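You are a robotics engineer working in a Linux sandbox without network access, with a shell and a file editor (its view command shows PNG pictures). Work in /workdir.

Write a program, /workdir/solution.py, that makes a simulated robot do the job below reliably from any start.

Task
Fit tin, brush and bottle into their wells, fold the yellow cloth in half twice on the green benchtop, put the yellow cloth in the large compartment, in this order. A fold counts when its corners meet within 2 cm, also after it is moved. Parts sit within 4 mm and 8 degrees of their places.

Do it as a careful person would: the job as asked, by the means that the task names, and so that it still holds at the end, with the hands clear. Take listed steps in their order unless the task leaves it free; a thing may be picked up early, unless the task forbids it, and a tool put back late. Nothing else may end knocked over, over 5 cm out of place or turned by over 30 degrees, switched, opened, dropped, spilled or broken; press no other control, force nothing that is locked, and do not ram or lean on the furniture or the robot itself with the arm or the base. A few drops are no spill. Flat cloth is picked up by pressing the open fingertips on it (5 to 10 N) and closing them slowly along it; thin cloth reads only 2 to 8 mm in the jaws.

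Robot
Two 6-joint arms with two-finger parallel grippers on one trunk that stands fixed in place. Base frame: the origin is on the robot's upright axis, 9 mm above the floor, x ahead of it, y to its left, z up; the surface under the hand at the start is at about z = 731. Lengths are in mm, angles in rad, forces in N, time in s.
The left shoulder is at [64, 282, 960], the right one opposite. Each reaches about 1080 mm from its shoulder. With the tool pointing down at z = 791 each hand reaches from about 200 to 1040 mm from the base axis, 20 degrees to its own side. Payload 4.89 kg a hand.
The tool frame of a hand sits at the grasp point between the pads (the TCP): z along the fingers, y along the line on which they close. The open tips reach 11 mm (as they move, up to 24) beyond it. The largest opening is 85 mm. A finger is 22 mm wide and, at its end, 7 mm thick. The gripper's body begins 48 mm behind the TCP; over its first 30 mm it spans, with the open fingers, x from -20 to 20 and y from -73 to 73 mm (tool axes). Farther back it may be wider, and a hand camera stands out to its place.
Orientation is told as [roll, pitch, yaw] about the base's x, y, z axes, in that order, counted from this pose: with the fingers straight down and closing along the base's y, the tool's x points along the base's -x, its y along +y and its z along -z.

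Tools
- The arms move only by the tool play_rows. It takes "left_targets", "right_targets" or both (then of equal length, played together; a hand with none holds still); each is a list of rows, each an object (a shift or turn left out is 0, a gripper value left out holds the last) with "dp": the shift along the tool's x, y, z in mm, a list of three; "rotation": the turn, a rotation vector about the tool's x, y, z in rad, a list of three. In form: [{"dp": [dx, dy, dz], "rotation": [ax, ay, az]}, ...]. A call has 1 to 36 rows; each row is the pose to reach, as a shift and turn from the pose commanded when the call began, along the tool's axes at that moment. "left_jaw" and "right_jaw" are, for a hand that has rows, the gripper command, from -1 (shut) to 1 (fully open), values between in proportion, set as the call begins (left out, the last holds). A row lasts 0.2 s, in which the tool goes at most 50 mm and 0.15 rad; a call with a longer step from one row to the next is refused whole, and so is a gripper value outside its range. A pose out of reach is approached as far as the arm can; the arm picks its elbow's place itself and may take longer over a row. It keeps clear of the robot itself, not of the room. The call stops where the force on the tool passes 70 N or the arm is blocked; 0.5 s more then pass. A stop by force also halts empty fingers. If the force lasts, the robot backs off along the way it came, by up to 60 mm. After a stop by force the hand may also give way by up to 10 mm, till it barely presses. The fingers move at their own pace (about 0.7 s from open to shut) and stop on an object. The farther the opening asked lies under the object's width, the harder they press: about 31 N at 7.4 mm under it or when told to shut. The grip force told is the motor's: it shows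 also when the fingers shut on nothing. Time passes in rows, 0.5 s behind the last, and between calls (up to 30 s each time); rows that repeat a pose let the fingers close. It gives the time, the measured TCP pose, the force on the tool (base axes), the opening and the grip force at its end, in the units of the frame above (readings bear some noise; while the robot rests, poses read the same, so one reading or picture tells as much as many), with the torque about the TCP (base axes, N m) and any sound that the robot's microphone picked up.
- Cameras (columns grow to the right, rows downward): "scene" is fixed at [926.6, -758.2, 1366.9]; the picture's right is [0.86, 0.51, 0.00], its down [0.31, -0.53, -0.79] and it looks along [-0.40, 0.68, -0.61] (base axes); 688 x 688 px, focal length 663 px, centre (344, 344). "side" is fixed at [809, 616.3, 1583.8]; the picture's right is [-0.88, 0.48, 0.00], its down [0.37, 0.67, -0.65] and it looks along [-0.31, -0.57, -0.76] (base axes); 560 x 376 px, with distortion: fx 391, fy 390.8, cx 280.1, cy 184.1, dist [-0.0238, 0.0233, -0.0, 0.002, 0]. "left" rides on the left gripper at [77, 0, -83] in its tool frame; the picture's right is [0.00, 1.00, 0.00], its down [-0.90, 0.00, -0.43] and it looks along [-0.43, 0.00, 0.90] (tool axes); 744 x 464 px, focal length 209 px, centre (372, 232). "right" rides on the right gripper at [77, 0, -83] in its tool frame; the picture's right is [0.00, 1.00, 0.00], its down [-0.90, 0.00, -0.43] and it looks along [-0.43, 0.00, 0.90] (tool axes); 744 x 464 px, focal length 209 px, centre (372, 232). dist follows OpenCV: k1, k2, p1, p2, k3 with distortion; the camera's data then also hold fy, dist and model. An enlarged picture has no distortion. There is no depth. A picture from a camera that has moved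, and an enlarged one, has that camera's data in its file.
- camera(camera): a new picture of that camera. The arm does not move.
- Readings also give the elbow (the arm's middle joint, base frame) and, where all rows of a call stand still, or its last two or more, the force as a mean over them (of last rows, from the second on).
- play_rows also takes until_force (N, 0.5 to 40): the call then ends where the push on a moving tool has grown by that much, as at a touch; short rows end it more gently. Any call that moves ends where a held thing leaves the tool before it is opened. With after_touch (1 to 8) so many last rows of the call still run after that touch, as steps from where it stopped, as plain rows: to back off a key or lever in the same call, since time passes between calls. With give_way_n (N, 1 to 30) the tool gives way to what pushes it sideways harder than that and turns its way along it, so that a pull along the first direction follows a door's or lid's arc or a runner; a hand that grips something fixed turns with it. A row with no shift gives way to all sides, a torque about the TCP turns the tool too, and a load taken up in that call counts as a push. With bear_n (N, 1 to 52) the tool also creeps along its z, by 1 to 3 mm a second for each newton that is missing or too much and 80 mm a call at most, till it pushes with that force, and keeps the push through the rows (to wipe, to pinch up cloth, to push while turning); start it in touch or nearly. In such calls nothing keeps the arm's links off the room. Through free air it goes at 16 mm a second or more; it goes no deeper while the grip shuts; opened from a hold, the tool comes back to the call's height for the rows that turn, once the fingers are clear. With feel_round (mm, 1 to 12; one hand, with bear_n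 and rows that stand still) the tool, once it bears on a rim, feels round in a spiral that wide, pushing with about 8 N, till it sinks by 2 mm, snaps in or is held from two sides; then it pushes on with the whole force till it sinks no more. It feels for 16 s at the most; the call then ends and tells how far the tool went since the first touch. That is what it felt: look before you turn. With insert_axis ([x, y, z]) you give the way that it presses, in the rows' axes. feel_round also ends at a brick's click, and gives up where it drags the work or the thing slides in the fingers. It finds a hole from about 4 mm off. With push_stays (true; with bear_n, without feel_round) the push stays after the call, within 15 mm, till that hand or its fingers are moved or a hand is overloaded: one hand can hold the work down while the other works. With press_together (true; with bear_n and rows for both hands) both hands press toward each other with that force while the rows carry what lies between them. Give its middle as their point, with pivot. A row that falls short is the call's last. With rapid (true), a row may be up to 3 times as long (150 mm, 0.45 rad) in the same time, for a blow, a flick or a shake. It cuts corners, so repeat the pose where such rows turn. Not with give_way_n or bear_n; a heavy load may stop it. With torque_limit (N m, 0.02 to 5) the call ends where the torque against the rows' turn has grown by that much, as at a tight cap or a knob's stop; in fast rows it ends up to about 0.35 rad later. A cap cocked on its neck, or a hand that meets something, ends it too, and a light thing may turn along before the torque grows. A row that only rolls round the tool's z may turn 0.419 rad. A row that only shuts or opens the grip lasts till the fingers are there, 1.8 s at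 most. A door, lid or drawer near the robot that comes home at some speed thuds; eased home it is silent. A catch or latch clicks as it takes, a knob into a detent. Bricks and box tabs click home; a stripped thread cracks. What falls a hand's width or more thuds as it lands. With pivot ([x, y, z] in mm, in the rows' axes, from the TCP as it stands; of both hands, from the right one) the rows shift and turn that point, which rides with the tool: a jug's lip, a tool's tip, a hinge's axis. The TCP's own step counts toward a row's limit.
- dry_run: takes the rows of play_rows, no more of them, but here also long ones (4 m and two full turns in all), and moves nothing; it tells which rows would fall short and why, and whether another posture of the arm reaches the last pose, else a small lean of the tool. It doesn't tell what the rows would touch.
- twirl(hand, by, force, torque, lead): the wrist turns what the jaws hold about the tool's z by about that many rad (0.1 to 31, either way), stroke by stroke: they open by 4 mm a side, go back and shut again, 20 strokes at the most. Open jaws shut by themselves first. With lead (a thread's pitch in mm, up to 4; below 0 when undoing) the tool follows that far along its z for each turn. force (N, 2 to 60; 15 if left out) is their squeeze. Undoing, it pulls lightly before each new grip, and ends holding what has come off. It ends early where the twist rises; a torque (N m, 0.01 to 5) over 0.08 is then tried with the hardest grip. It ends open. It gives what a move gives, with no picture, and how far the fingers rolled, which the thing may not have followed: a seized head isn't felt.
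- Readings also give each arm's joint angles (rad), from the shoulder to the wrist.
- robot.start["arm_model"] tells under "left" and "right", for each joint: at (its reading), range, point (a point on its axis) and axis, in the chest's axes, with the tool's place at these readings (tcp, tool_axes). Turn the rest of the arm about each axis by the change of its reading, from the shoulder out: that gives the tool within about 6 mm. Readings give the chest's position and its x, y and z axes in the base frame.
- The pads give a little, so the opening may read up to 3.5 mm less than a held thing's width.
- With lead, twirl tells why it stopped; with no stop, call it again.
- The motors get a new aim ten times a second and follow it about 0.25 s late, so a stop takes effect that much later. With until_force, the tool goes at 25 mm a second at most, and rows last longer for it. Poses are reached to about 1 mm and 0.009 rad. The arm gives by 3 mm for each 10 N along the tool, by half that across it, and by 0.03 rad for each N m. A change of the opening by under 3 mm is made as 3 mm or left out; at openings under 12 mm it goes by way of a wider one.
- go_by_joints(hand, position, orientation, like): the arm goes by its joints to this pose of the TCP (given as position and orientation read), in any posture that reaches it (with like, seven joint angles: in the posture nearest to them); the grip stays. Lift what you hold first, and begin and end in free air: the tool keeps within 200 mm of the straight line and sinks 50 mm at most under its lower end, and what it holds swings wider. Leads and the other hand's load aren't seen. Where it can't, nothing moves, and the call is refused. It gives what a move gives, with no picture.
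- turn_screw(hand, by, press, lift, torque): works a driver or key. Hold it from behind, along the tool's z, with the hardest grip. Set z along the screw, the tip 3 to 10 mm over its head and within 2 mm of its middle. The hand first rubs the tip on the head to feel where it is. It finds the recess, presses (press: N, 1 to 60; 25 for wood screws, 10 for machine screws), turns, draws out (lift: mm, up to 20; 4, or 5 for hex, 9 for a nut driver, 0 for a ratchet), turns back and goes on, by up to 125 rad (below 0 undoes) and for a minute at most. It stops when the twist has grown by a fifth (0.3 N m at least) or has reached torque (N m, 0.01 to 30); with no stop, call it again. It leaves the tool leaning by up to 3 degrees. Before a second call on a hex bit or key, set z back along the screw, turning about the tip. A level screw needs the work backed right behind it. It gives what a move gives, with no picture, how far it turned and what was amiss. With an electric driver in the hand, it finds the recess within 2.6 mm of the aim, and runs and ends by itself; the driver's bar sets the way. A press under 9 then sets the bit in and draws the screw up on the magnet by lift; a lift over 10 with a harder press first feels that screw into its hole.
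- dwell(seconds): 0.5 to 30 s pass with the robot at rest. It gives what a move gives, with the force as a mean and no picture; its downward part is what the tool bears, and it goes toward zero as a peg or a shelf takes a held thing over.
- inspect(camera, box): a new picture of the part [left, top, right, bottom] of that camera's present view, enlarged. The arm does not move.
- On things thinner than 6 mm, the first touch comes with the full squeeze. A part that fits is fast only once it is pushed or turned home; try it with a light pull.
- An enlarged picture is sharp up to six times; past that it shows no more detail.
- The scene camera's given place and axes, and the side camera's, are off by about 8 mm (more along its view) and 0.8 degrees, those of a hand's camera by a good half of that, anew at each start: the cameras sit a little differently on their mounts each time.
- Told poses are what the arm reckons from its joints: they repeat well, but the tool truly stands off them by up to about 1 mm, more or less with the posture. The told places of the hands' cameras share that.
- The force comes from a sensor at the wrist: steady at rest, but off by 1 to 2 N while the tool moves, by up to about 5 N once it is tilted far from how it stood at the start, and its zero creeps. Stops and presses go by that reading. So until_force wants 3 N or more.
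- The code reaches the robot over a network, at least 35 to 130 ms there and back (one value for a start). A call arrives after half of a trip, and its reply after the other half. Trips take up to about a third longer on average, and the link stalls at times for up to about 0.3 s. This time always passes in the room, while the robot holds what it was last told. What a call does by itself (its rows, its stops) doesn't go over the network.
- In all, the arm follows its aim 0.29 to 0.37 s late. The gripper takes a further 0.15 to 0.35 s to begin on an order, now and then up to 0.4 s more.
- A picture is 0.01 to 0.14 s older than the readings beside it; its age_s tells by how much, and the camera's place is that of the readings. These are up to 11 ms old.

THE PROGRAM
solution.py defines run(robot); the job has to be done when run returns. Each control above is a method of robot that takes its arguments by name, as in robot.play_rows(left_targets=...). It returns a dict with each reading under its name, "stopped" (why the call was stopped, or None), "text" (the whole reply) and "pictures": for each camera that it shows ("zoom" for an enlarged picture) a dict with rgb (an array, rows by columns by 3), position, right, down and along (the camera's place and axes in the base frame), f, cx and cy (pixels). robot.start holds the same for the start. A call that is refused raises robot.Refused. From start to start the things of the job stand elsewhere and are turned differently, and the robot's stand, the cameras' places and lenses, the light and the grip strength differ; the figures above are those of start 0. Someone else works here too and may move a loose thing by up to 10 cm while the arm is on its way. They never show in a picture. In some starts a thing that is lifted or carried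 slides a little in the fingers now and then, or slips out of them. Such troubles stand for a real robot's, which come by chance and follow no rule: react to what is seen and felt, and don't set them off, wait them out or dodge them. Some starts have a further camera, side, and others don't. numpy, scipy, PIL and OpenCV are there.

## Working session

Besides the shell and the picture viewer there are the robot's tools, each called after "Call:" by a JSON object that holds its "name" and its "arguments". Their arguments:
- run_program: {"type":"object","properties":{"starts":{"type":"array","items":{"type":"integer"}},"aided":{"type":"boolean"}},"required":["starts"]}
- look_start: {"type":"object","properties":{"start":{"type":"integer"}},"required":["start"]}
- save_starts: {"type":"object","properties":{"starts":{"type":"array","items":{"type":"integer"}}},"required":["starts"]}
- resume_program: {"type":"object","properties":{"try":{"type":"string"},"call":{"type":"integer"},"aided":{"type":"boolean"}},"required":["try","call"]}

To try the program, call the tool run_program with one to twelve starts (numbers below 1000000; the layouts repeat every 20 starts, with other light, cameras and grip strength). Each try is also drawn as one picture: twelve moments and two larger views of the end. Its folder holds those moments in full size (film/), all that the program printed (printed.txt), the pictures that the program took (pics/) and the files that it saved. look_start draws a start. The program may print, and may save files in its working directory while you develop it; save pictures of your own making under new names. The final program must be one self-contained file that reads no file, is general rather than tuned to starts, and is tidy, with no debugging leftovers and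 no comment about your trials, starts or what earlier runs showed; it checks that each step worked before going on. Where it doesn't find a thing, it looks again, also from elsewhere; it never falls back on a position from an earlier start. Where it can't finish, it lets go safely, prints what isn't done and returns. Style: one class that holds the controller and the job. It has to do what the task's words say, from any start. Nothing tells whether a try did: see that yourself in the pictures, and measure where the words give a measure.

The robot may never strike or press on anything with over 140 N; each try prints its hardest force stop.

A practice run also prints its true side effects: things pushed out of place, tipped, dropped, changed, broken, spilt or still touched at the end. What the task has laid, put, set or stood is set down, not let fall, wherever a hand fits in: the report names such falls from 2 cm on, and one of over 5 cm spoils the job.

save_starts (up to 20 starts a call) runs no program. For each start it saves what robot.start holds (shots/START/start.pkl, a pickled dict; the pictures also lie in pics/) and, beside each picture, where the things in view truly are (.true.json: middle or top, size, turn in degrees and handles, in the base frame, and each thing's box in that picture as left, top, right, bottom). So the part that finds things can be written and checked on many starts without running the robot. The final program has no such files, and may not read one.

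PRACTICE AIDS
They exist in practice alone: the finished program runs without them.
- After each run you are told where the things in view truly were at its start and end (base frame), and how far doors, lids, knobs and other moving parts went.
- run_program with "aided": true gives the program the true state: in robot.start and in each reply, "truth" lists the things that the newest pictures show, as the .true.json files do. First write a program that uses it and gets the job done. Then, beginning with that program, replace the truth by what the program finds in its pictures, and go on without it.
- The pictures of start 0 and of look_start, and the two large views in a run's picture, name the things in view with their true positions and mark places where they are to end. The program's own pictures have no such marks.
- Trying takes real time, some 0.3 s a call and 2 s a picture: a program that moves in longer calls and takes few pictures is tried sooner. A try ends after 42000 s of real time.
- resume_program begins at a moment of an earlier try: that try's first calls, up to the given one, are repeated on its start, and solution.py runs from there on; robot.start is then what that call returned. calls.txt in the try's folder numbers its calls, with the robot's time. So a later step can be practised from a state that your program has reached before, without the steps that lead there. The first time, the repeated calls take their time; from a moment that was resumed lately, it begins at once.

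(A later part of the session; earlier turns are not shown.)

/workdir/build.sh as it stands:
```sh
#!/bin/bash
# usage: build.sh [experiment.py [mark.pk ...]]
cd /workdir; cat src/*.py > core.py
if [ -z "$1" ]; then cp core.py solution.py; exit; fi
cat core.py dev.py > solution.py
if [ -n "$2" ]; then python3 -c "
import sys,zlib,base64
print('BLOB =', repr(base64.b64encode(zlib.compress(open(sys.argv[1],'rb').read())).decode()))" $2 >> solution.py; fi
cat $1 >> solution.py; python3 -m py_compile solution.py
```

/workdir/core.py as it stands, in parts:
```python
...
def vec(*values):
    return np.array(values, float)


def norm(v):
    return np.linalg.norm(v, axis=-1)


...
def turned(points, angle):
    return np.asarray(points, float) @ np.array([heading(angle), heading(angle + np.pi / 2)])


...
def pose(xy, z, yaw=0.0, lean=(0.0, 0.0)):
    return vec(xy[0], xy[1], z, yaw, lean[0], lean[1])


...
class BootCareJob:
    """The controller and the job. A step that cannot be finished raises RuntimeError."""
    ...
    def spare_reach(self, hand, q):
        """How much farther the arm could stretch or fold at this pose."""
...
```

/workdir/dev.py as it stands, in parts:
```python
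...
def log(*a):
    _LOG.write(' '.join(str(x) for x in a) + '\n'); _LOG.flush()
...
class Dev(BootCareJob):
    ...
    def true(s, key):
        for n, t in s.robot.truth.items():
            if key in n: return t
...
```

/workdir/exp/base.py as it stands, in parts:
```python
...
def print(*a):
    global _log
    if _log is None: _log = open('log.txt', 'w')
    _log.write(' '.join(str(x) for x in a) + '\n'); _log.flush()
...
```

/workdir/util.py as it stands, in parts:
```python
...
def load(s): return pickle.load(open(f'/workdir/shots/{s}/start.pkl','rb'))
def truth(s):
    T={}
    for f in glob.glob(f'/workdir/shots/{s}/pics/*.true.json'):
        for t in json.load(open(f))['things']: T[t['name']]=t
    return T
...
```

```bash
cd /workdir && cat exp/p2.py; ls runs; for s in 19 1 2 3 4 5; do echo "== $s"; cut -c1-260 runs/006_start$s/log.txt | head -40; done
```

```text
@guarded
def run(s):
    cheat(s)
    for name in ('brush','bottle','tin'):
        for rep in range(4):
            p = tplace(s, name); h = 'left'; part = PARTS[name]
            t = s.true(name)
            if t['tilt'] > 10: log(name, 'tilted', t); break
            yaw = s.easy_yaw(h, p, p[2]) if name == 'brush' else s.arm_bearing(h, p)
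            tips = part['tips'] if rep % 2 else 3
            g = pose(p, s.bench_z + tips + tip_length(part['width']), yaw)
            s.travel(h, at_height(g, g[2] + 70), part['width'] + 14); s.move({h: g}, step=15); s.grip({h: 0}, rows=6)
            s.look(h); log(name, 'tips', tips, 'pic', s.robot.n)
            goals = [at_height(g, g[2] + 14)] + [at_height(g, g[2] + 14) + vec(*turned((0, -50 * (i % 2)), s.T[2]), 0, 0, 0, 0) for i in range(1, 9)]
            for q in goals:
                ok = s.move({h: q}, step=15); w = s.where(h); t = s.true(name)
                log('  ', s.reading['time'], ok, turned(vec(*t['centre'][:2]) - w[:2], -w[3]).round(), round(t['centre'][2] - w[2]), t['tilt'], s.opening(h), s.reading[h + '_gripper_force'])
                if not ok: break
            s.look(h)
            if ok: s.touch_down(h, g[2] - 4)
            s.let_go(h, name); s.look(h)
002_start0
003_start10
003_start19
003_start3
003_start7
004_start0
004_start12
005_start0
005_start13
005_start17
005_start19
006_start1
006_start19
006_start2
006_start3
006_start4
006_start5
== 19
brush tips 3 pic 5
   12.6 True [-1.  0.] -12 0 33.6 42.1
   14.1 True [-0.  1.] -12 0 33.6 42.5
   15.7 True [-1.  1.] -12 0 33.6 42.1
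   17.2 True [-0.  1.] -12 0 33.6 42.2
   18.8 True [-1.  0.] -12 0 33.6 42.1
   20.4 True [-1.  0.] -12 0 33.6 42.7
   22.0 True [-0.  1.] -12 1 33.6 42.2
   23.5 True [-0.  0.] -12 0 33.6 42.8
   25.1 True [-1. -0.] -12 0 33.6 42.4
brush tips 13.0 pic 23
   37.2 True [-0.  1.] -21 0 33.9 43.0
   38.7 True [0. 0.] -21 0 33.9 42.3
   40.3 True [0. 0.] -21 0 33.9 42.9
   41.9 True [0. 1.] -21 0 33.9 43.2
   43.4 True [1. 0.] -21 0 33.9 42.6
   45.0 True [0. 0.] -22 0 33.9 42.8
   46.5 True [0. 0.] -21 0 33.9 43.1
   48.1 True [-0.  1.] -21 1 33.9 43.0
   49.6 True [-0.  1.] -21 0 33.9 42.9
brush tips 3 pic 41
   62.4 True [-1.  1.] -13 0 33.6 42.6
   64.0 True [-1.  0.] -18 0 33.9 43.0
   65.5 True [-0.  1.] -18 0 33.9 42.7
   67.1 True [-0.  1.] -18 0 33.9 42.4
   68.7 True [-1.  1.] -26 0 33.9 0.3
   70.2 True [-0.  0.] -26 0 33.9 42.6
   71.8 True [0. 1.] -26 0 33.9 42.9
   73.4 True [-0.  0.] -26 0 33.9 42.2
   74.9 True [0. 0.] -26 0 33.9 43.4
brush tips 13.0 pic 59
   86.5 True [0. 1.] -22 0 33.9 42.7
   88.1 True [0. 1.] -22 0 33.9 42.7
   89.7 True [0. 0.] -22 0 33.9 42.9
   91.2 True [1. 0.] -22 0 33.9 42.4
   92.8 True [-0.  0.] -22 0 33.9 42.8
   94.4 True [0. 0.] -22 1 33.9 42.4
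   95.9 True [1. 1.] -22 0 33.9 42.9
   97.6 True [1. 0.] -22 0 33.9 42.9
   99.2 True [-0.  0.] -22 0 33.9 42.9
== 1
brush tips 3 pic 5
   12.1 True [1. 1.] -12 1 33.5 32.1
   13.9 True [0. 1.] -12 0 33.5 32.1
   15.5 True [0. 1.] -12 0 33.5 32.3
   17.1 True [0. 0.] -12 0 33.5 32.6
   18.7 True [0. 0.] -12 1 33.5 31.7
   20.2 True [1. 1.] -11 0 33.5 32.0
   21.8 True [-0.  0.] -12 1 33.5 31.8
   23.4 True [-0.  0.] -12 0 33.5 31.8
   25.0 True [0. 1.] -12 1 33.5 31.3
brush tips 13.0 pic 23
   37.5 True [-0.  1.] -22 0 34.1 31.6
   39.1 True [-0.  0.] -22 0 34.1 31.4
   41.0 True [0. 1.] -22 0 34.1 32.2
   42.9 True [0. 1.] -22 0 34.1 31.4
   44.4 True [1. 1.] -22 1 34.1 31.6
   46.0 True [1. 1.] -22 0 34.1 32.4
   47.6 True [0. 0.] -22 0 34.1 31.8
   49.2 True [0. 1.] -22 0 34.1 32.1
   50.7 True [0. 1.] -22 1 34.1 32.3
brush tips 3 pic 41
   63.5 True [0. 0.] -12 1 33.5 31.3
   65.1 True [0. 1.] -11 0 33.5 31.8
   66.7 True [0. 1.] -11 0 33.5 31.9
   68.3 True [0. 1.] -11 0 33.5 32.1
   69.9 True [-0.  0.] -12 0 33.5 31.7
   71.4 True [0. 1.] -11 0 33.5 31.6
   73.0 True [-0.  0.] -11 0 33.5 31.8
   74.6 True [0. 0.] -12 0 33.5 31.7
   76.2 True [0. 0.] -12 0 33.5 31.9
brush tips 13.0 pic 59
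   89.8 True [-0.  1.] -21 0 34.1 31.7
   91.4 True [-1.  1.] -37 0 28.5 4.6
   STOP 62 stopped in row 1 (left hand): the held thing left the tool; the commanded pose is now the measured one
   92.6 False [-1. 12.] -38 0 0.0 25.8
bottle tips 3 pic 70
   104.5 True [-1.  0.] 7 1 29.4 31.4
   106.1 True [-1.  0.] 7 0 29.4 31.8
   107.7 True [-1.  0.] 7 0 29.4 31.7
   109.2 True [-1.  0.] 8 0 29.4 31.6
== 2
brush tips 3 pic 5
   11.2 True [ 0. -1.] -12 0 33.6 22.9
   12.7 True [0. 0.] -11 1 33.6 22.9
   14.2 True [-1.  0.] -11 0 33.6 22.6
   15.8 True [-0.  0.] -12 0 33.6 22.8
   17.3 True [-1.  1.] -12 0 33.6 22.5
   18.9 True [-0. -0.] -11 0 33.6 23.1
   20.4 True [-0.  0.] -11 0 33.6 22.6
   21.9 True [-1. -0.] -11 0 33.6 22.5
   23.5 True [-0. -0.] -11 0 33.6 22.7
brush tips 13.0 pic 23
   35.6 True [-1.  0.] -21 0 33.9 22.8
   37.1 True [-1. -0.] -22 0 33.9 22.4
   38.7 True [-1.  0.] -21 1 33.9 22.8
   40.2 True [-1.  0.] -22 0 33.9 22.5
   41.8 True [-1. -0.] -22 0 33.9 22.5
   43.3 True [-1.  0.] -22 0 33.9 22.5
   44.8 True [-0. -0.] -21 1 33.9 22.8
   46.3 True [-1. -0.] -21 0 33.9 22.6
   47.9 True [-1. -0.] -21 0 33.9 22.9
brush tips 3 pic 41
   60.4 True [-0. -0.] -12 1 33.9 22.5
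   62.0 True [-0.  0.] -12 1 33.9 22.5
   63.5 True [-0. -0.] -12 0 33.9 23.2
   65.0 True [-1.  0.] -12 0 33.9 22.8
   66.5 True [-1.  1.] -12 0 33.9 22.5
   68.1 True [-1.  0.] -11 0 33.9 23.0
   69.7 True [-1. -0.] -12 0 33.9 23.0
   71.2 True [-0. -0.] -12 1 33.9 23.1
   72.7 True [-1. -0.] -11 0 33.9 23.0
brush tips 13.0 pic 59
   84.9 True [-1.  0.] -21 1 33.9 22.2
   86.4 True [-0.  1.] -21 1 33.9 22.5
   87.9 True [0. 0.] -20 0 33.9 22.8
   89.5 True [-0. -0.] -21 0 33.9 23.5
   91.2 True [-1. -0.] -21 1 33.9 22.6
   92.7 True [-1.  0.] -21 1 33.9 22.8
   94.3 True [-0. -0.] -21 0 33.9 22.8
   95.8 True [-0.  0.] -22 1 33.9 23.3
   97.3 True [-0.  0.] -21 1 33.9 23.0
== 3
brush tips 3 pic 5
   12.5 True [-63.  -9.] -26 0 0.0 24.6
   14.0 True [-97.  28.] -26 0 0.0 24.7
   15.6 True [-63.  -9.] -26 0 0.0 24.5
   17.1 True [-97.  28.] -26 0 0.0 25.3
   18.6 True [-63.  -9.] -26 0 0.0 24.7
   20.2 True [-97.  29.] -26 0 0.0 25.2
   21.8 True [-63. -10.] -26 0 0.0 24.9
   23.3 True [-96.  29.] -26 0 0.0 24.4
   24.9 True [-64.  -9.] -26 0 0.0 25.2
brush tips 13.0 pic 23
   37.6 True [-0. -0.] -22 0 34.0 30.6
   39.1 True [1. 0.] -22 0 34.0 30.9
   40.7 True [ 0. -0.] -21 0 34.0 30.2
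   42.2 True [0. 0.] -22 0 34.0 30.7
   43.8 True [-1.  0.] -21 0 34.0 30.5
   45.3 True [ 0. -0.] -22 0 34.0 30.7
   46.9 True [ 0. -0.] -21 0 34.0 30.7
   48.4 True [0. 0.] -21 0 34.0 31.4
   50.0 True [ 0. -0.] -22 0 34.0 30.5
brush tips 3 pic 41
   62.0 True [-0.  0.] -12 0 34.0 31.2
   63.6 True [-0. -0.] -12 0 34.0 30.6
   65.1 True [-0.  0.] -12 0 34.0 31.2
   66.7 True [ 0. -1.] -12 0 34.0 30.3
   68.2 True [ 0. -0.] -12 0 34.0 30.8
   69.8 True [-0. -0.] -12 0 34.0 30.6
   71.3 True [ 0. -0.] -12 0 33.6 30.7
   72.9 True [0. 0.] -12 0 33.6 30.2
   74.4 True [ 0. -0.] -12 0 33.6 30.5
brush tips 13.0 pic 59
   86.6 True [-0.  0.] -22 0 34.0 30.2
   88.2 True [-1. -1.] -36 1 32.8 3.6
   STOP 62 stopped in row 1 (left hand): the held thing left the tool; the commanded pose is now the measured one
   89.6 False [-1. -6.] -38 0 0.0 23.1
bottle tips 3 pic 70
   101.2 True [-0. -0.] 6 0 29.6 30.7
   102.8 True [ 0. -0.] 6 0 29.6 30.8
   104.3 True [-0.  0.] 6 0 29.6 31.1
   105.9 True [0. 0.] 6 0 29.6 30.7
== 4
brush tips 3 pic 5
   12.4 True [0. 0.] -13 0 33.5 33.3
   13.9 True [1. 0.] -12 0 33.5 33.7
   15.5 True [ 1. -1.] -13 0 33.5 33.7
   17.0 True [0. 1.] -12 0 33.5 34.1
   18.6 True [-0.  0.] -13 0 33.5 33.4
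   20.1 True [0. 1.] -13 0 33.5 33.8
   21.7 True [1. 0.] -13 0 33.5 34.2
   23.3 True [0. 0.] -12 1 33.5 33.6
   24.8 True [1. 0.] -12 0 33.5 33.7
brush tips 13.0 pic 23
   37.3 True [-1.  0.] -22 0 34.0 33.7
   38.8 True [-0.  0.] -21 0 34.0 33.8
   40.4 True [-0. -0.] -22 0 34.0 33.7
   41.9 True [-1. -0.] -22 0 34.0 34.0
   43.5 True [-1.  0.] -22 0 34.0 33.0
   45.0 True [-1.  0.] -22 0 34.0 34.0
   46.6 True [-1.  1.] -22 0 34.0 33.8
   48.2 True [-1. -0.] -22 0 34.0 34.1
   49.7 True [-0.  0.] -22 0 34.0 33.7
brush tips 3 pic 41
   62.4 True [0. 0.] -12 0 33.5 33.4
   63.9 True [0. 0.] -12 0 33.5 33.5
   65.5 True [-0.  0.] -12 1 33.5 33.6
   67.0 True [ 1. -0.] -13 0 33.5 33.8
   68.6 True [ 0. -0.] -12 1 33.5 33.6
   70.1 True [-0. -0.] -13 0 33.5 33.0
   71.7 True [ 0. -0.] -15 0 33.5 34.1
   73.3 True [ 0. -0.] -15 0 33.5 33.4
   74.8 True [0. 0.] -15 0 33.5 33.7
brush tips 13.0 pic 59
   87.0 True [-0.  0.] -22 0 34.0 33.9
   88.5 True [-0.  0.] -23 1 34.0 33.4
   91.0 True [-0.  1.] -22 0 34.0 34.1
   93.4 True [-0.  0.] -22 0 34.0 33.8
   95.0 True [-1.  0.] -22 0 34.0 33.5
   96.5 True [-0. -0.] -23 0 34.0 34.0
   98.1 True [-0.  0.] -23 0 34.0 34.0
   99.7 True [-0.  0.] -22 0 34.0 33.8
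   101.2 True [-0. -0.] -22 0 34.0 33.7
== 5
brush tips 3 pic 5
   13.0 True [-1.  1.] -11 0 33.6 39.4
   14.6 True [-0.  1.] -11 0 33.6 38.9
   16.2 True [-1.  1.] -12 0 33.6 38.7
   17.7 True [-1.  1.] -11 0 33.6 39.1
   19.3 True [0. 0.] -11 0 33.6 38.8
   20.9 True [-1. -0.] -12 0 33.6 38.2
   22.5 True [-0.  1.] -12 0 33.6 38.9
   24.0 True [-0.  1.] -11 0 33.6 38.3
   25.6 True [0. 0.] -11 0 33.6 38.7
brush tips 13.0 pic 23
   38.1 True [0. 1.] -22 1 34.1 38.9
   39.7 True [0. 1.] -22 0 34.1 38.9
   41.3 True [0. 1.] -22 1 34.1 38.4
   42.8 True [0. 0.] -22 0 34.1 38.6
   44.4 True [0. 1.] -22 0 34.1 38.9
   STOP 29 stopped in row 4 (left hand): the force on the tool passed its limit at 168 N (the readings are from after the stop); the commanded pose is now the measured one
   45.7 False [1. 5.] -35 79 34.1 0.1
brush tilted {'name': 'boot brush', 'centre': [519.0, 245.0, 749.0], 'size': [80.0, 34.0, 28.0], 'yaw': 65.0, 'tilt': 90, 'foot_top_z': [732.0, 766.0]}
bottle tips 3 pic 37
   57.7 True [0. 0.] 7 0 30.0 38.8
   59.3 True [ 0. -0.] 8 0 30.0 38.5
   60.9 True [0. 0.] 7 0 30.0 38.9
   62.4 True [0. 0.] 8 0 30.0 39.0
   64.0 True [-0. -0.] 7 0 30.0 38.9
   65.6 True [-0.  0.] 7 0 30.0 38.9
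   67.3 True [-0. -1.] 7 0 30.0 38.8
   68.8 True [-0. -0.] 7 0 30.0 38.4
   70.4 True [-0. -0.] 7 0 30.0 38.5
bottle tips 18.0 pic 55
   82.9 True [ 1. -1.] -8 0 29.5 39.0
   84.5 True [ 0. -0.] -8 0 29.5 38.6
   86.1 True [ 1. -0.] -8 1 29.5 39.0
   87.7 True [0. 0.] -8 0 29.5 38.4
   89.2 True [ 1. -1.] -8 0 29.5 38.9
   90.8 True [1. 0.] -8 0 29.5 38.4
   92.4 True [1. 0.] -9 1 29.5 38.2
   93.9 True [ 0. -0.] -8 0 29.5 38.3
   95.5 True [ 1. -0.] -9 0 29.5 38.6
bottle tips 3 pic 73
```

```bash
cd /workdir && python3 - <<'E'
import re
for s in (19,1,2,3,4,5):
    print('==',s)
    prev=None;name=None
    for l in open(f'runs/006_start{s}/log.txt'):
        l=l.rstrip()
        m=re.match(r'\s+([\d.]+) (True|False) \[(.*?)\] (-?\d+) (\d+) ([\d.]+) ([\d.]+)',l)
        if m:
            off=[float(x) for x in m[3].split()]; cur=(off[0],off[1],int(m[4]),int(m[5]))
            if prev is not None and (max(abs(a-b) for a,b in zip(cur,prev))>2) or float(m[7])<15: print('   ',name,l.strip(),'prev',prev)
            prev=cur
        elif 'tips' in l: name=l; prev=None
        else: print('   ',l[:170])
E
```

```text
== 19
    brush tips 3 pic 41 64.0 True [-1.  0.] -18 0 33.9 43.0 prev (-1.0, 1.0, -13, 0)
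    brush tips 3 pic 41 68.7 True [-1.  1.] -26 0 33.9 0.3 prev (-0.0, 1.0, -18, 0)
    tin tips 3 pic 149 219.6 True [18. 69.] -24 0 32.8 26.2 prev (16.0, 18.0, -22, 0)
    tin tips 3 pic 149 221.1 True [15. 19.] -24 0 32.8 25.8 prev (18.0, 69.0, -24, 0)
    tin tips 3 pic 149 222.7 True [19. 68.] -23 0 32.8 25.8 prev (15.0, 19.0, -24, 0)
    tin tips 3 pic 149 224.3 True [15. 19.] -23 0 32.8 26.5 prev (19.0, 68.0, -23, 0)
    tin tips 3 pic 149 225.8 True [18. 68.] -23 0 32.8 26.4 prev (15.0, 19.0, -23, 0)
    tin tips 3 pic 149 227.4 True [16. 19.] -23 0 32.8 26.4 prev (18.0, 68.0, -23, 0)
    tin tips 3 pic 149 228.9 True [18. 68.] -23 0 32.8 25.9 prev (16.0, 19.0, -23, 0)
    tin tips 3 pic 149 230.5 True [15. 19.] -24 0 32.8 26.0 prev (18.0, 68.0, -23, 0)
    tin tips 3 pic 185 278.9 True [ 0. -0.] -23 3 55.1 42.6 prev (-1.0, -0.0, -10, 0)
    END 310.4 real 395.97691917419434 cpu 2.1885847
== 1
    brush tips 13.0 pic 59 91.4 True [-1.  1.] -37 0 28.5 4.6 prev (-0.0, 1.0, -21, 0)
       STOP 62 stopped in row 1 (left hand): the held thing left the tool; the commanded pose is now the measured one
    brush tips 13.0 pic 59 92.6 False [-1. 12.] -38 0 0.0 25.8 prev (-1.0, 1.0, -37, 0)
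    bottle tips 18.0 pic 88 140.7 True [-2.  0.] -22 0 29.1 16.9 prev (0.0, -0.0, -8, 1)
    bottle tips 3 pic 106 157.3 True [2. 1.] -8 0 29.4 31.8 prev (-0.0, 0.0, 7, 1)
    bottle tips 18.0 pic 124 188.3 True [ 0. -0.] -23 0 29.1 31.6 prev (-0.0, -0.0, -8, 0)
    END 298.3 real 280.8536207675934 cpu 2.18511475
== 2
    END 302.4 real 297.4363899230957 cpu 2.125162828
== 3
    brush tips 3 pic 5 14.0 True [-97.  28.] -26 0 0.0 24.7 prev (-63.0, -9.0, -26, 0)
    brush tips 3 pic 5 15.6 True [-63.  -9.] -26 0 0.0 24.5 prev (-97.0, 28.0, -26, 0)
    brush tips 3 pic 5 17.1 True [-97.  28.] -26 0 0.0 25.3 prev (-63.0, -9.0, -26, 0)
    brush tips 3 pic 5 18.6 True [-63.  -9.] -26 0 0.0 24.7 prev (-97.0, 28.0, -26, 0)
    brush tips 3 pic 5 20.2 True [-97.  29.] -26 0 0.0 25.2 prev (-63.0, -9.0, -26, 0)
    brush tips 3 pic 5 21.8 True [-63. -10.] -26 0 0.0 24.9 prev (-97.0, 29.0, -26, 0)
    brush tips 3 pic 5 23.3 True [-96.  29.] -26 0 0.0 24.4 prev (-63.0, -10.0, -26, 0)
    brush tips 3 pic 5 24.9 True [-64.  -9.] -26 0 0.0 25.2 prev (-96.0, 29.0, -26, 0)
    brush tips 13.0 pic 59 88.2 True [-1. -1.] -36 1 32.8 3.6 prev (-0.0, 0.0, -22, 0)
       STOP 62 stopped in row 1 (left hand): the held thing left the tool; the commanded pose is now the measured one
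    brush tips 13.0 pic 59 89.6 False [-1. -6.] -38 0 0.0 23.1 prev (-1.0, -1.0, -36, 1)
    bottle tips 3 pic 106 162.2 True [2. 0.] -8 0 29.2 30.4 prev (-1.0, -0.0, 6, 0)
    bottle tips 18.0 pic 124 180.0 True [-0. -0.] -12 0 29.2 31.0 prev (-0.0, 0.0, -9, 0)
       STOP 165 stopped in row 4 (left hand): the held thing left the tool; the commanded pose is now the measured one
    tin tips 12.5 pic 160 232.6 False [-0.  1.] -35 0 44.0 0.5 prev (1.0, 0.0, -20, 0)
    END 286.2 real 276.08164978027344 cpu 2.117551977
== 4
    END 308.6 real 296.0624907016754 cpu 2.167247329
== 5
       STOP 29 stopped in row 4 (left hand): the force on the tool passed its limit at 168 N (the readings are from after the stop); the commanded pose is now the measured on
    brush tips 13.0 pic 23 45.7 False [1. 5.] -35 79 34.1 0.1 prev (0.0, 1.0, -22, 0)
    brush tilted {'name': 'boot brush', 'centre': [519.0, 245.0, 749.0], 'size': [80.0, 34.0, 28.0], 'yaw': 65.0, 'tilt': 90, 'foot_top_z': [732.0, 766.0]}
    bottle tips 18.0 pic 91 140.8 True [ 1. -1.] -22 0 29.3 38.7 prev (-0.0, 0.0, -8, 0)
    tin tips 3 pic 109 160.6 True [ 1. -0.] -22 1 55.2 37.6 prev (0.0, -0.0, -9, 0)
    END 250.9 real 246.92079186439514 cpu 1.903953129
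```

```bash
cd /workdir && cat util.py mont.py crop.py; ls runs/004_start0 runs/004_start0/pics | head -60; ls view | head -50; python3 - <<'E'
import json
for x in json.load(open('/workdir/shots/0/pics/000_scene.true.json')): print(x)
E
```

```text
import pickle, numpy as np, cv2, json, glob
def load(s): return pickle.load(open(f'/workdir/shots/{s}/start.pkl','rb'))
def truth(s):
    T={}
    for f in glob.glob(f'/workdir/shots/{s}/pics/*.true.json'):
        for t in json.load(open(f))['things']: T[t['name']]=t
    return T
def proj(p,P):
    d=np.asarray(P,float)-np.asarray(p['position'])
    z=d@np.asarray(p['along'])
    return np.stack([p['cx']+p['f']*(d@np.asarray(p['right']))/z,p['cy']+p['f']*(d@np.asarray(p['down']))/z],-1)
def grid(ims,cols):
    ims=list(ims)
    while len(ims)%cols: ims.append(ims[0]*0)
    return np.vstack([np.hstack(ims[i:i+cols]) for i in range(0,len(ims),cols)])
def rd(path):
    d=pickle.load(open(path+'.pkl','rb')); p=d['pic']; p['rgb']=cv2.imread(path+'.png')[:,:,::-1].copy(); return p,d
import sys, cv2, numpy as np, os
# usage: mont.py out cols width files...
out, cols, w = sys.argv[1], int(sys.argv[2]), int(sys.argv[3])
ims=[cv2.imread(f) for f in sys.argv[4:]]
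h=max(int(i.shape[0]*w/i.shape[1]) for i in ims)
if os.environ.get('H'): h=int(os.environ['H'])
res=[]
for f,i in zip(sys.argv[4:],ims):
    k=min(w/i.shape[1],h/i.shape[0]); i=cv2.resize(i,None,fx=k,fy=k,interpolation=cv2.INTER_AREA)
    c=np.zeros((h,w,3),np.uint8); i=i[:h,:w]; c[:i.shape[0],:i.shape[1]]=i
    cv2.putText(c,'/'.join(f.split('/')[-2:])[:-4].replace('start','s'),(4,14),0,.45,(0,0,255),1); res.append(c)
while len(res)%cols: res.append(res[0]*0)
cv2.imwrite(out,np.vstack([np.hstack(res[i:i+cols]) for i in range(0,len(res),cols)]),[cv2.IMWRITE_JPEG_QUALITY,88])
import sys,cv2
# crop.py x0 y0 x1 y1 files -> view/c_*.png
b=list(map(int,sys.argv[1:5]))
for i,f in enumerate(sys.argv[5:]):
    o='view/c_'+f.split('/')[-2].replace('start','s')+'_'+f.split('/')[-1]; cv2.imwrite(o,cv2.imread(f)[b[1]:b[3],b[0]:b[2]]); print(o)
runs/004_start0:
b0.pkl
b0.png
b1.pkl
b1.png
b2.pkl
b2.png
b3.pkl
b3.png
b4.pkl
b4.png
bz0.pkl
bz0.png
bz1.pkl
bz1.png
bz2.pkl
bz2.png
bz3.pkl
bz3.png
bz4.pkl
bz4.png
calls.txt
film
film.png
log.txt
o0.pkl
o0.png
o1.pkl
o1.png
oz0.pkl
oz0.png
oz1.pkl
oz1.png
pics
printed.txt
r0.pkl
r0.png
r1.pkl
r1.png
rz0.pkl
rz0.png
rz1.pkl
rz1.png
solution.py
t0.pkl
t0.png
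t1.pkl
t1.png
tz0.pkl
tz0.png
tz1.pkl
tz1.png

runs/004_start0/pics:
000_left.json
000_left.png
000_right.json
000_right.png
000_scene.json
000_scene.png
c_005_s0_v088.png
c_005_s0_v090.png
c_005_s0_v127.png
c_005_s0_v129.png
cl.jpg
l.jpg
m.jpg
o0.png
o12.png
p.png
r.jpg
sc.jpg
time_s
things
```

```bash
cd /workdir && cat exp/e3.py; cut -c1-250 runs/004_start0/log.txt; python3 - <<'E'
from util import *
print(truth(0))
E
python3 mont.py view/m.jpg 3 620 runs/004_start0/oz0.png runs/004_start0/bz0.png runs/004_start0/bz1.png runs/004_start0/bz2.png runs/004_start0/bz3.png runs/004_start0/bz4.png
```

```text
def run(robot):
    s = Base(robot); s.frame(); z = s.z
    b = V(*s.truth['black care box']['centre'][:2]); ins = b + 104 * s.v
    s.move(left=P((560, 350), z+300, 0))
    az = reach('right', P(ins, z+100))[1]
    for i, (dy, hz, off) in enumerate([(0, 200, 30), (1.4, 160, 40), (-1.4, 160, 40), (s.a-az, 90, 50), (2.6, 120, 40)]):
        yaw = az + dy
        s.move(right=P(ins + off * dirv(yaw), z + hz, yaw), hold=1)
        s.snap('right', f'b{i}'); s.zoomto('right', V(*ins, z+28), 105, f'bz{i}')
    s.move(right=P((450,-450), z+300, 0))
    for n, t in (('t','red balm tin'), ('r','boot brush'), ('o','small oil bottle')):
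        c = V(*s.truth[t]['centre']); az = reach('left', P(c, z+100))[1]
        for i, (dy, hz, off) in enumerate([(0, 130, 77), (1.3, 100, 0)]):
            yaw = az + dy
            s.move(left=P(c[:2] + off * dirv(yaw), z + hz, yaw), hold=1)
            s.snap('left', f'{n}{i}'); s.zoomto('left', c, 45, f'{n}z{i}')
    s.move(left=P(s.uv(-60,-100), z+120, s.a))
    for gap in (85, 60, 40, 20, 0):
        s.jaw(left=gap, rows=6)
        s.move(left=s.atz('left', z+35))
        s.move(step=4, kw=dict(until_force=4), left=s.atz('left', z)); s.say(f'touch {gap} z={z}')
        s.move(left=s.atz('left', z+40))
touch 85 z=731.0 t=50.6 | l [720.1 -71.  741.3] w=85.1 F=[ 0.7 -0.1  1. ] | r [ 450.6 -450.  1030.1] w=85.1 F=[ 0.7 -0.3  0. ]
     cloth [[[713, 371, 736], [737, 219, 731], [889, 146, 731], [675, 188, 731]], 0.28, 799]
touch 60 z=731.0 t=56.8 | l [720.1 -71.1 749.4] w=60.5 F=[ 0.3 -0.1  1.3] | r [ 450.6 -450.  1030.1] w=85.1 F=[ 0.2 -0.4  0. ]
     cloth [[[713, 371, 736], [737, 219, 731], [889, 146, 731], [675, 188, 731]], 0.28, 799]
touch 40 z=731.0 t=62.6 | l [720.6 -70.7 752.8] w=40.3 F=[0.1 0.  1.8] | r [ 450.5 -449.9 1030.2] w=85.1 F=[ 0.6 -0.2  0.2]
     cloth [[[713, 371, 736], [737, 219, 731], [889, 146, 731], [675, 188, 731]], 0.28, 799]
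touch 20 z=731.0 t=68.6 | l [720.5 -70.9 754.7] w=20.3 F=[0.4 0.1 1.2] | r [ 450.6 -450.  1030.1] w=85.1 F=[ 0.5 -0.4  0.5]
     cloth [[[713, 371, 736], [737, 219, 731], [889, 146, 731], [675, 188, 731]], 0.28, 799]
touch 0 z=731.0 t=74.3 | l [720.7 -70.9 754.2] w=0.0 F=[0.3 0.  0.9] | r [ 450.6 -449.9 1030.2] w=85.1 F=[0.5 0.  0.4]
     cloth [[[713, 371, 736], [737, 219, 731], [889, 146, 731], [675, 188, 731]], 0.28, 799]
{'red balm tin': {'name': 'red balm tin', 'centre': [557.0, 405.0, 743.0], 'size': [56.0, 56.0, 25.0], 'yaw': 30.0, 'tilt': 0, 'foot_top_z': [731.0, 756.0], 'box': [409, 171, 440, 202]}, 'boot brush': {'name': 'boot brush', 'centre': [581.0, 296.0, 745.0], 'size': [80.0, 34.0, 28.0], 'yaw': 75.0, 'tilt': 0, 'foot_top_z': [731.0, 759.0], 'box': [348, 185, 390, 212]}, 'small oil bottle': {'name': 'small oil bottle', 'centre': [532.0, 163.0, 764.0], 'size': [30.0, 30.0, 66.0], 'yaw': -27.0, 'tilt': 0, 'foot_top_z': [731.0, 797.0], 'box': [283, 164, 309, 184]}, 'yellow cloth': {'name': 'yellow cloth', 'centre': [764.0, 230.0, 752.0], 'corners': [[889.0, 146.0, 731.0], [713.0, 371.0, 736.0], [713.0, 371.0, 736.0], [798.0, 90.0, 740.0]], 'top_z': 799.0, 'own_corners': [[713.0, 371.0, 736.0], [737.0, 219.0, 731.0], [889.0, 146.0, 731.0], [675.0, 188.0, 731.0]], 'lies_open': 0.28, 'box': [286, 237, 401, 307]}, 'green benchtop': {'name': 'green benchtop', 'top': [816.0, -4.0, 731.0], 'size': [1220.0, 690.0], 'yaw': -86.0}, 'large compartment': {'name': 'large compartment', 'top': [644.0, -351.0, 735.0], 'size': [204.0, 204.0], 'yaw': -86.0}, 'black care box': {'name': 'black care box', 'centre': [684.0, -348.0, 746.0], 'size': [212.0, 292.0, 30.0], 'yaw': -86.0, 'tilt': 0, 'foot_top_z': [731.0, 761.0], 'box': [0, 169, 163, 297]}}
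```

View /workdir/view/m.jpg

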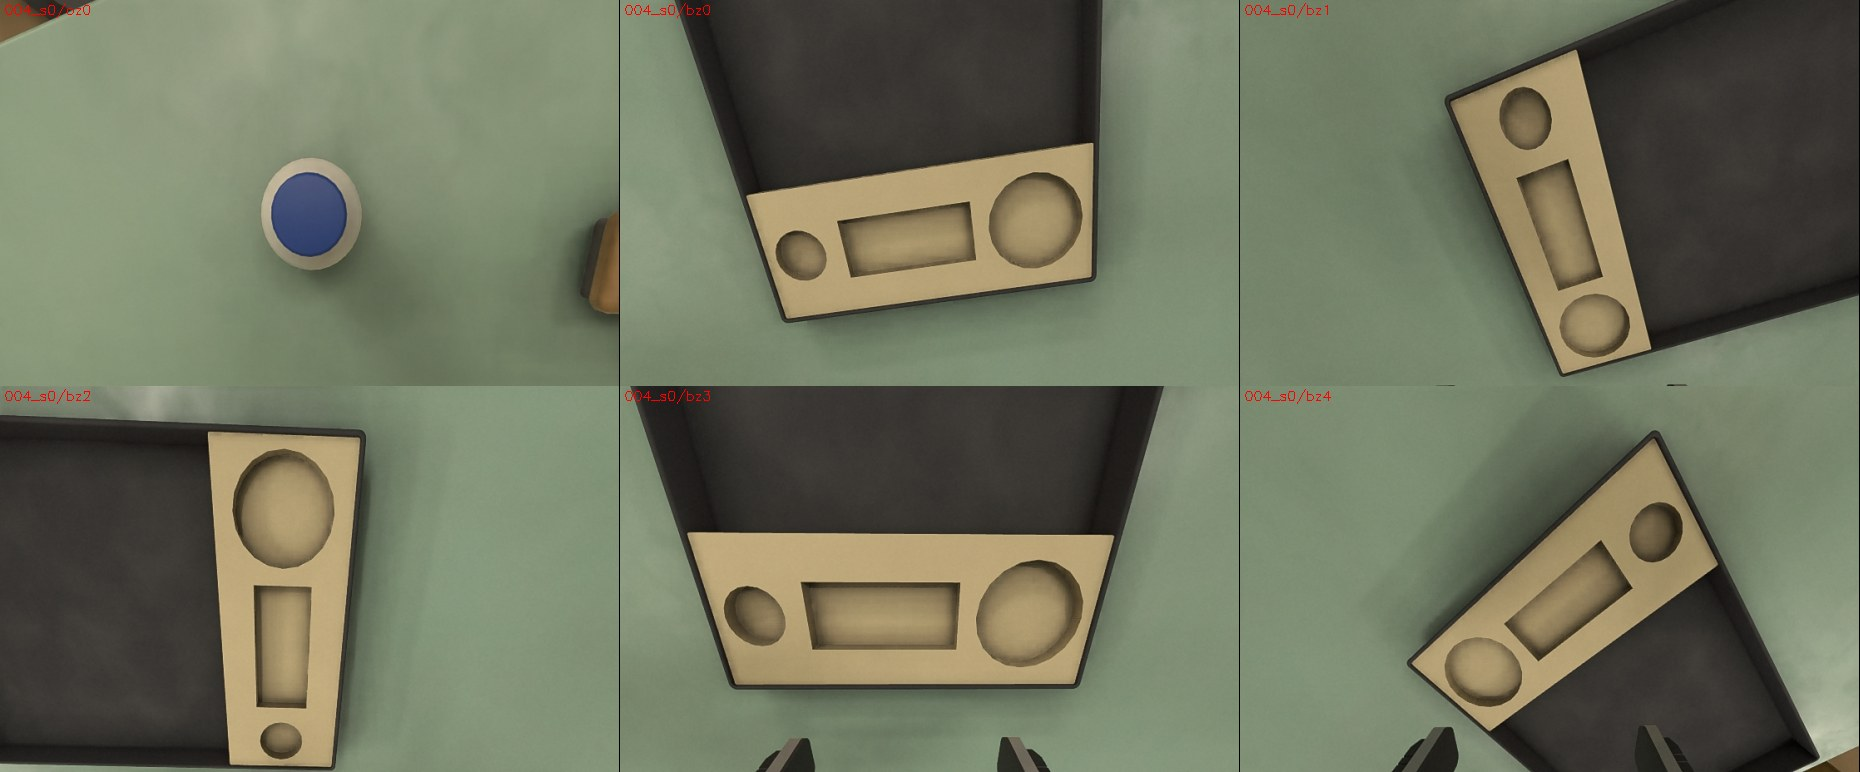

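```bash
cd /workdir && ls runs/003_start10 runs/002_start0 | grep png | tr '\n' ' '; cat exp/e2.py; cut -c1-200 runs/003_start10/log.txt
```

```text
a0.png a1.png a2.png a3.png a4.png a5.png a6.png a7.png a8.png film.png film.png h0.png h1.png h2.png h3.png l0.png l1.png l2.png l3.png p0_post.png p0_pre.png p1_post.png p1_pre.png p2_post.png p2_pre.png p3_post.png p3_pre.png def run(robot):
    s = Base(robot); s.frame(); z = s.z
    s.move(right=P((450,-350), z+330, 0), left=s.atz('left', z+300))
    k = 2
    for it, dyaw in enumerate((np.pi/2, 0, np.pi/4, np.pi/2)):
        c = s.corners(); mid = V(*s.truth['yellow cloth']['centre'][:2])
        d = unit(mid - c[k,:2]); g = c[k,:2] + 18 * d
        yaw = s.yaw_near('left', g, ang(d) + dyaw)
        print('reach', reach('left', P(g, z+20)))
        w = s.pinch('left', g, yaw, tag=f'p{it}'); s.say('pinched')
        s.move(left=s.atz('left', z+200))
        top = s.uv(-100, -170)
        s.move(left=P(top, z+470, yaw), hold=5); s.snap('scene', f'h{it}'); s.say('hang')
        s.move(left=[P(top, z+400, yaw), P(top + 60*s.u, z+330, yaw), P(top + 390*s.u, z+40, yaw), P(top + 420*s.u, z+28, yaw)], step=30)
        s.jaw(left=50); s.move(left=s.up('left', 60))
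        s.move(left=P(s.uv(110,-130), z+300, s.a), jaws=dict(left=85))
        s.snap('left', f'l{it}', [180,20,564,260]); s.say('laid')
        k = (k + 2) % 4cut: runs/003_start10/log.txt: No such file or directory
```

View /workdir/view/cl.jpg

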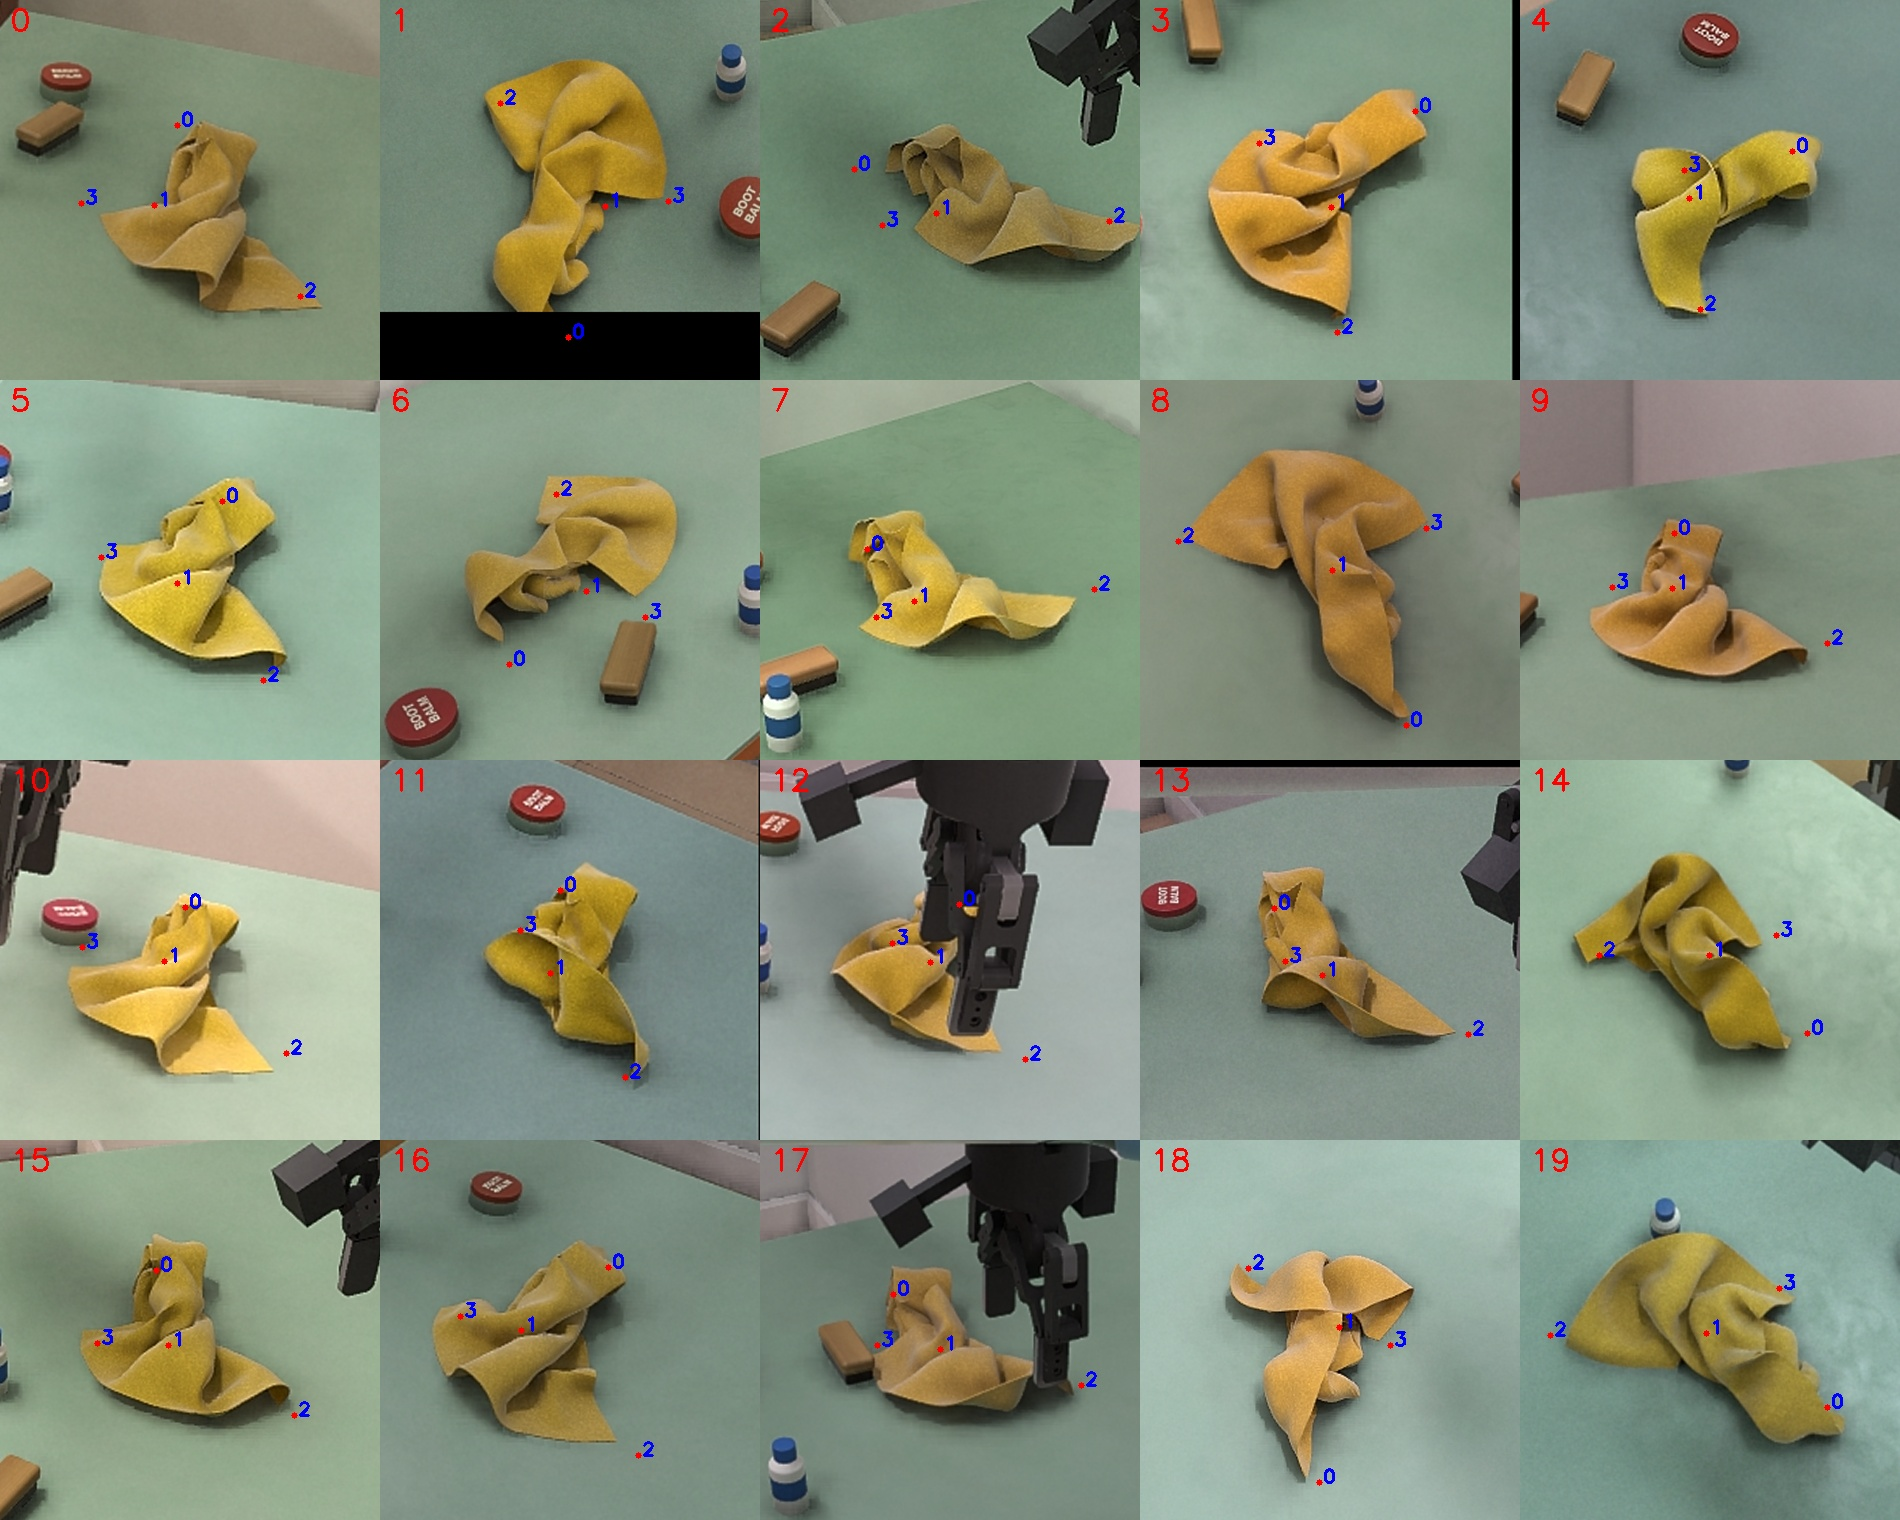

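```bash
cd /workdir && ./build.sh && cat > a3.py <<'E'
from util import *
from core import *
class R: pass
for s in range(20):
    st=load(s); T=truth(s); r=R(); r.start=st; j=BootCareJob(r)
    b=T['green benchtop']; a=np.radians(b['yaw']+90); z=b['top'][2]
    c=np.array(T['yellow cloth']['own_corners'])
    vu=turned(c[:,:2]-b['top'][:2],-a)
    rb=turned(-vec(*b['top'][:2]),-a)
    print(s,'a%4.0f'%np.degrees(a),'robot v,u',rb.round(),'| c2',vu[2].round(),'c3',vu[3].round(),'c0',vu[0].round(),'d23 %.0f'%norm(vu[2]-vu[3]),'| spare L',[int(j.spare_reach('left',pose(c[k],z+24))) for k in (2,3,0)],'R',[int(j.spare_reach('right',pose(c[k],z+24))) for k in (2,3,0)])
E
python3 a3.py
```

```text
0 a   4 robot v,u [-814.   61.] | c2 [ 83. 145.] c3 [-127.  201.] c0 [-77. 381.] d23 218 | spare L [41, 260, 262] R [-90, 49, -112]
1 a   6 robot v,u [-826.  137.] | c2 [-20. 183.] c3 [-146.  350.] c0 [-29. 433.] d23 209 | spare L [122, 276, 212] R [-5, -6, -150]
2 a -13 robot v,u [-800.   97.] | c2 [107. 131.] c3 [-104.  202.] c0 [-95. 304.] d23 223 | spare L [-108, 116, 142] R [45, 177, 96]
3 a   5 robot v,u [-681.   65.] | c2 [ 57. 125.] c3 [-123.  239.] c0 [-44. 387.] d23 212 | spare L [182, 186, 214] R [49, 111, -53]
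4 a   7 robot v,u [-821.    3.] | c2 [ 17. 153.] c3 [-103.  246.] c0 [-64. 354.] d23 152 | spare L [143, 288, 269] R [-95, -60, -165]
5 a  12 robot v,u [-783.   16.] | c2 [ 21. 141.] c3 [-141.  286.] c0 [-28. 419.] d23 217 | spare L [204, 176, 275] R [-83, -51, -226]
6 a  13 robot v,u [-852.  -14.] | c2 [ 64. 129.] c3 [-158.  199.] c0 [-116.  321.] d23 233 | spare L [111, 236, 252] R [-194, -53, -169]
7 a   9 robot v,u [-666.   51.] | c2 [ 62. 136.] c3 [-143.  216.] c0 [-80. 342.] d23 220 | spare L [233, 127, 138] R [20, 122, -15]
8 a -12 robot v,u [-758.   11.] | c2 [45. 90.] c3 [-153.  234.] c0 [-25. 364.] d23 245 | spare L [14, 252, 151] R [102, 142, -39]
9 a  -6 robot v,u [-740.   83.] | c2 [  1. 180.] c3 [-162.  341.] c0 [-67. 437.] d23 229 | spare L [119, 252, 256] R [99, 94, -40]
10 a  -2 robot v,u [-743.   46.] | c2 [ 45. 221.] c3 [-163.  313.] c0 [-94. 438.] d23 228 | spare L [131, 223, 271] R [-14, 63, -79]
11 a   5 robot v,u [-810.    6.] | c2 [ 57. 223.] c3 [-99. 325.] c0 [-101.  417.] d23 186 | spare L [120, 288, 279] R [-146, -99, -168]
12 a  -6 robot v,u [-711.  106.] | c2 [ 15. 145.] c3 [-93. 324.] c0 [-22. 404.] d23 209 | spare L [106, 280, 231] R [146, 102, -5]
13 a -14 robot v,u [-844.   55.] | c2 [ 19. 139.] c3 [-83. 317.] c0 [-49. 419.] d23 206 | spare L [-54, 94, 73] R [65, 25, -74]
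14 a -10 robot v,u [-778.  106.] | c2 [  8. 159.] c3 [-130.  266.] c0 [-75. 355.] d23 175 | spare L [31, 202, 176] R [117, 150, 46]
15 a  -9 robot v,u [-747.   69.] | c2 [ 47. 123.] c3 [-98. 274.] c0 [ -1. 389.] d23 210 | spare L [31, 225, 155] R [103, 110, -41]
16 a  10 robot v,u [-764.   42.] | c2 [ 74. 140.] c3 [-140.  201.] c0 [-72. 378.] d23 223 | spare L [145, 215, 230] R [-86, 49, -124]
17 a   6 robot v,u [-726.    4.] | c2 [ 20. 190.] c3 [-127.  342.] c0 [-74. 425.] d23 212 | spare L [236, 163, 213] R [-37, -45, -144]
18 a  -7 robot v,u [-720.   87.] | c2 [ 37. 139.] c3 [-69. 257.] c0 [ 20. 370.] d23 159 | spare L [77, 224, 169] R [120, 122, -22]
19 a   8 robot v,u [-716.   39.] | c2 [ 2. 82.] c3 [-164.  239.] c0 [-95. 333.] d23 229 | spare L [214, 143, 180] R [58, 82, -35]
```

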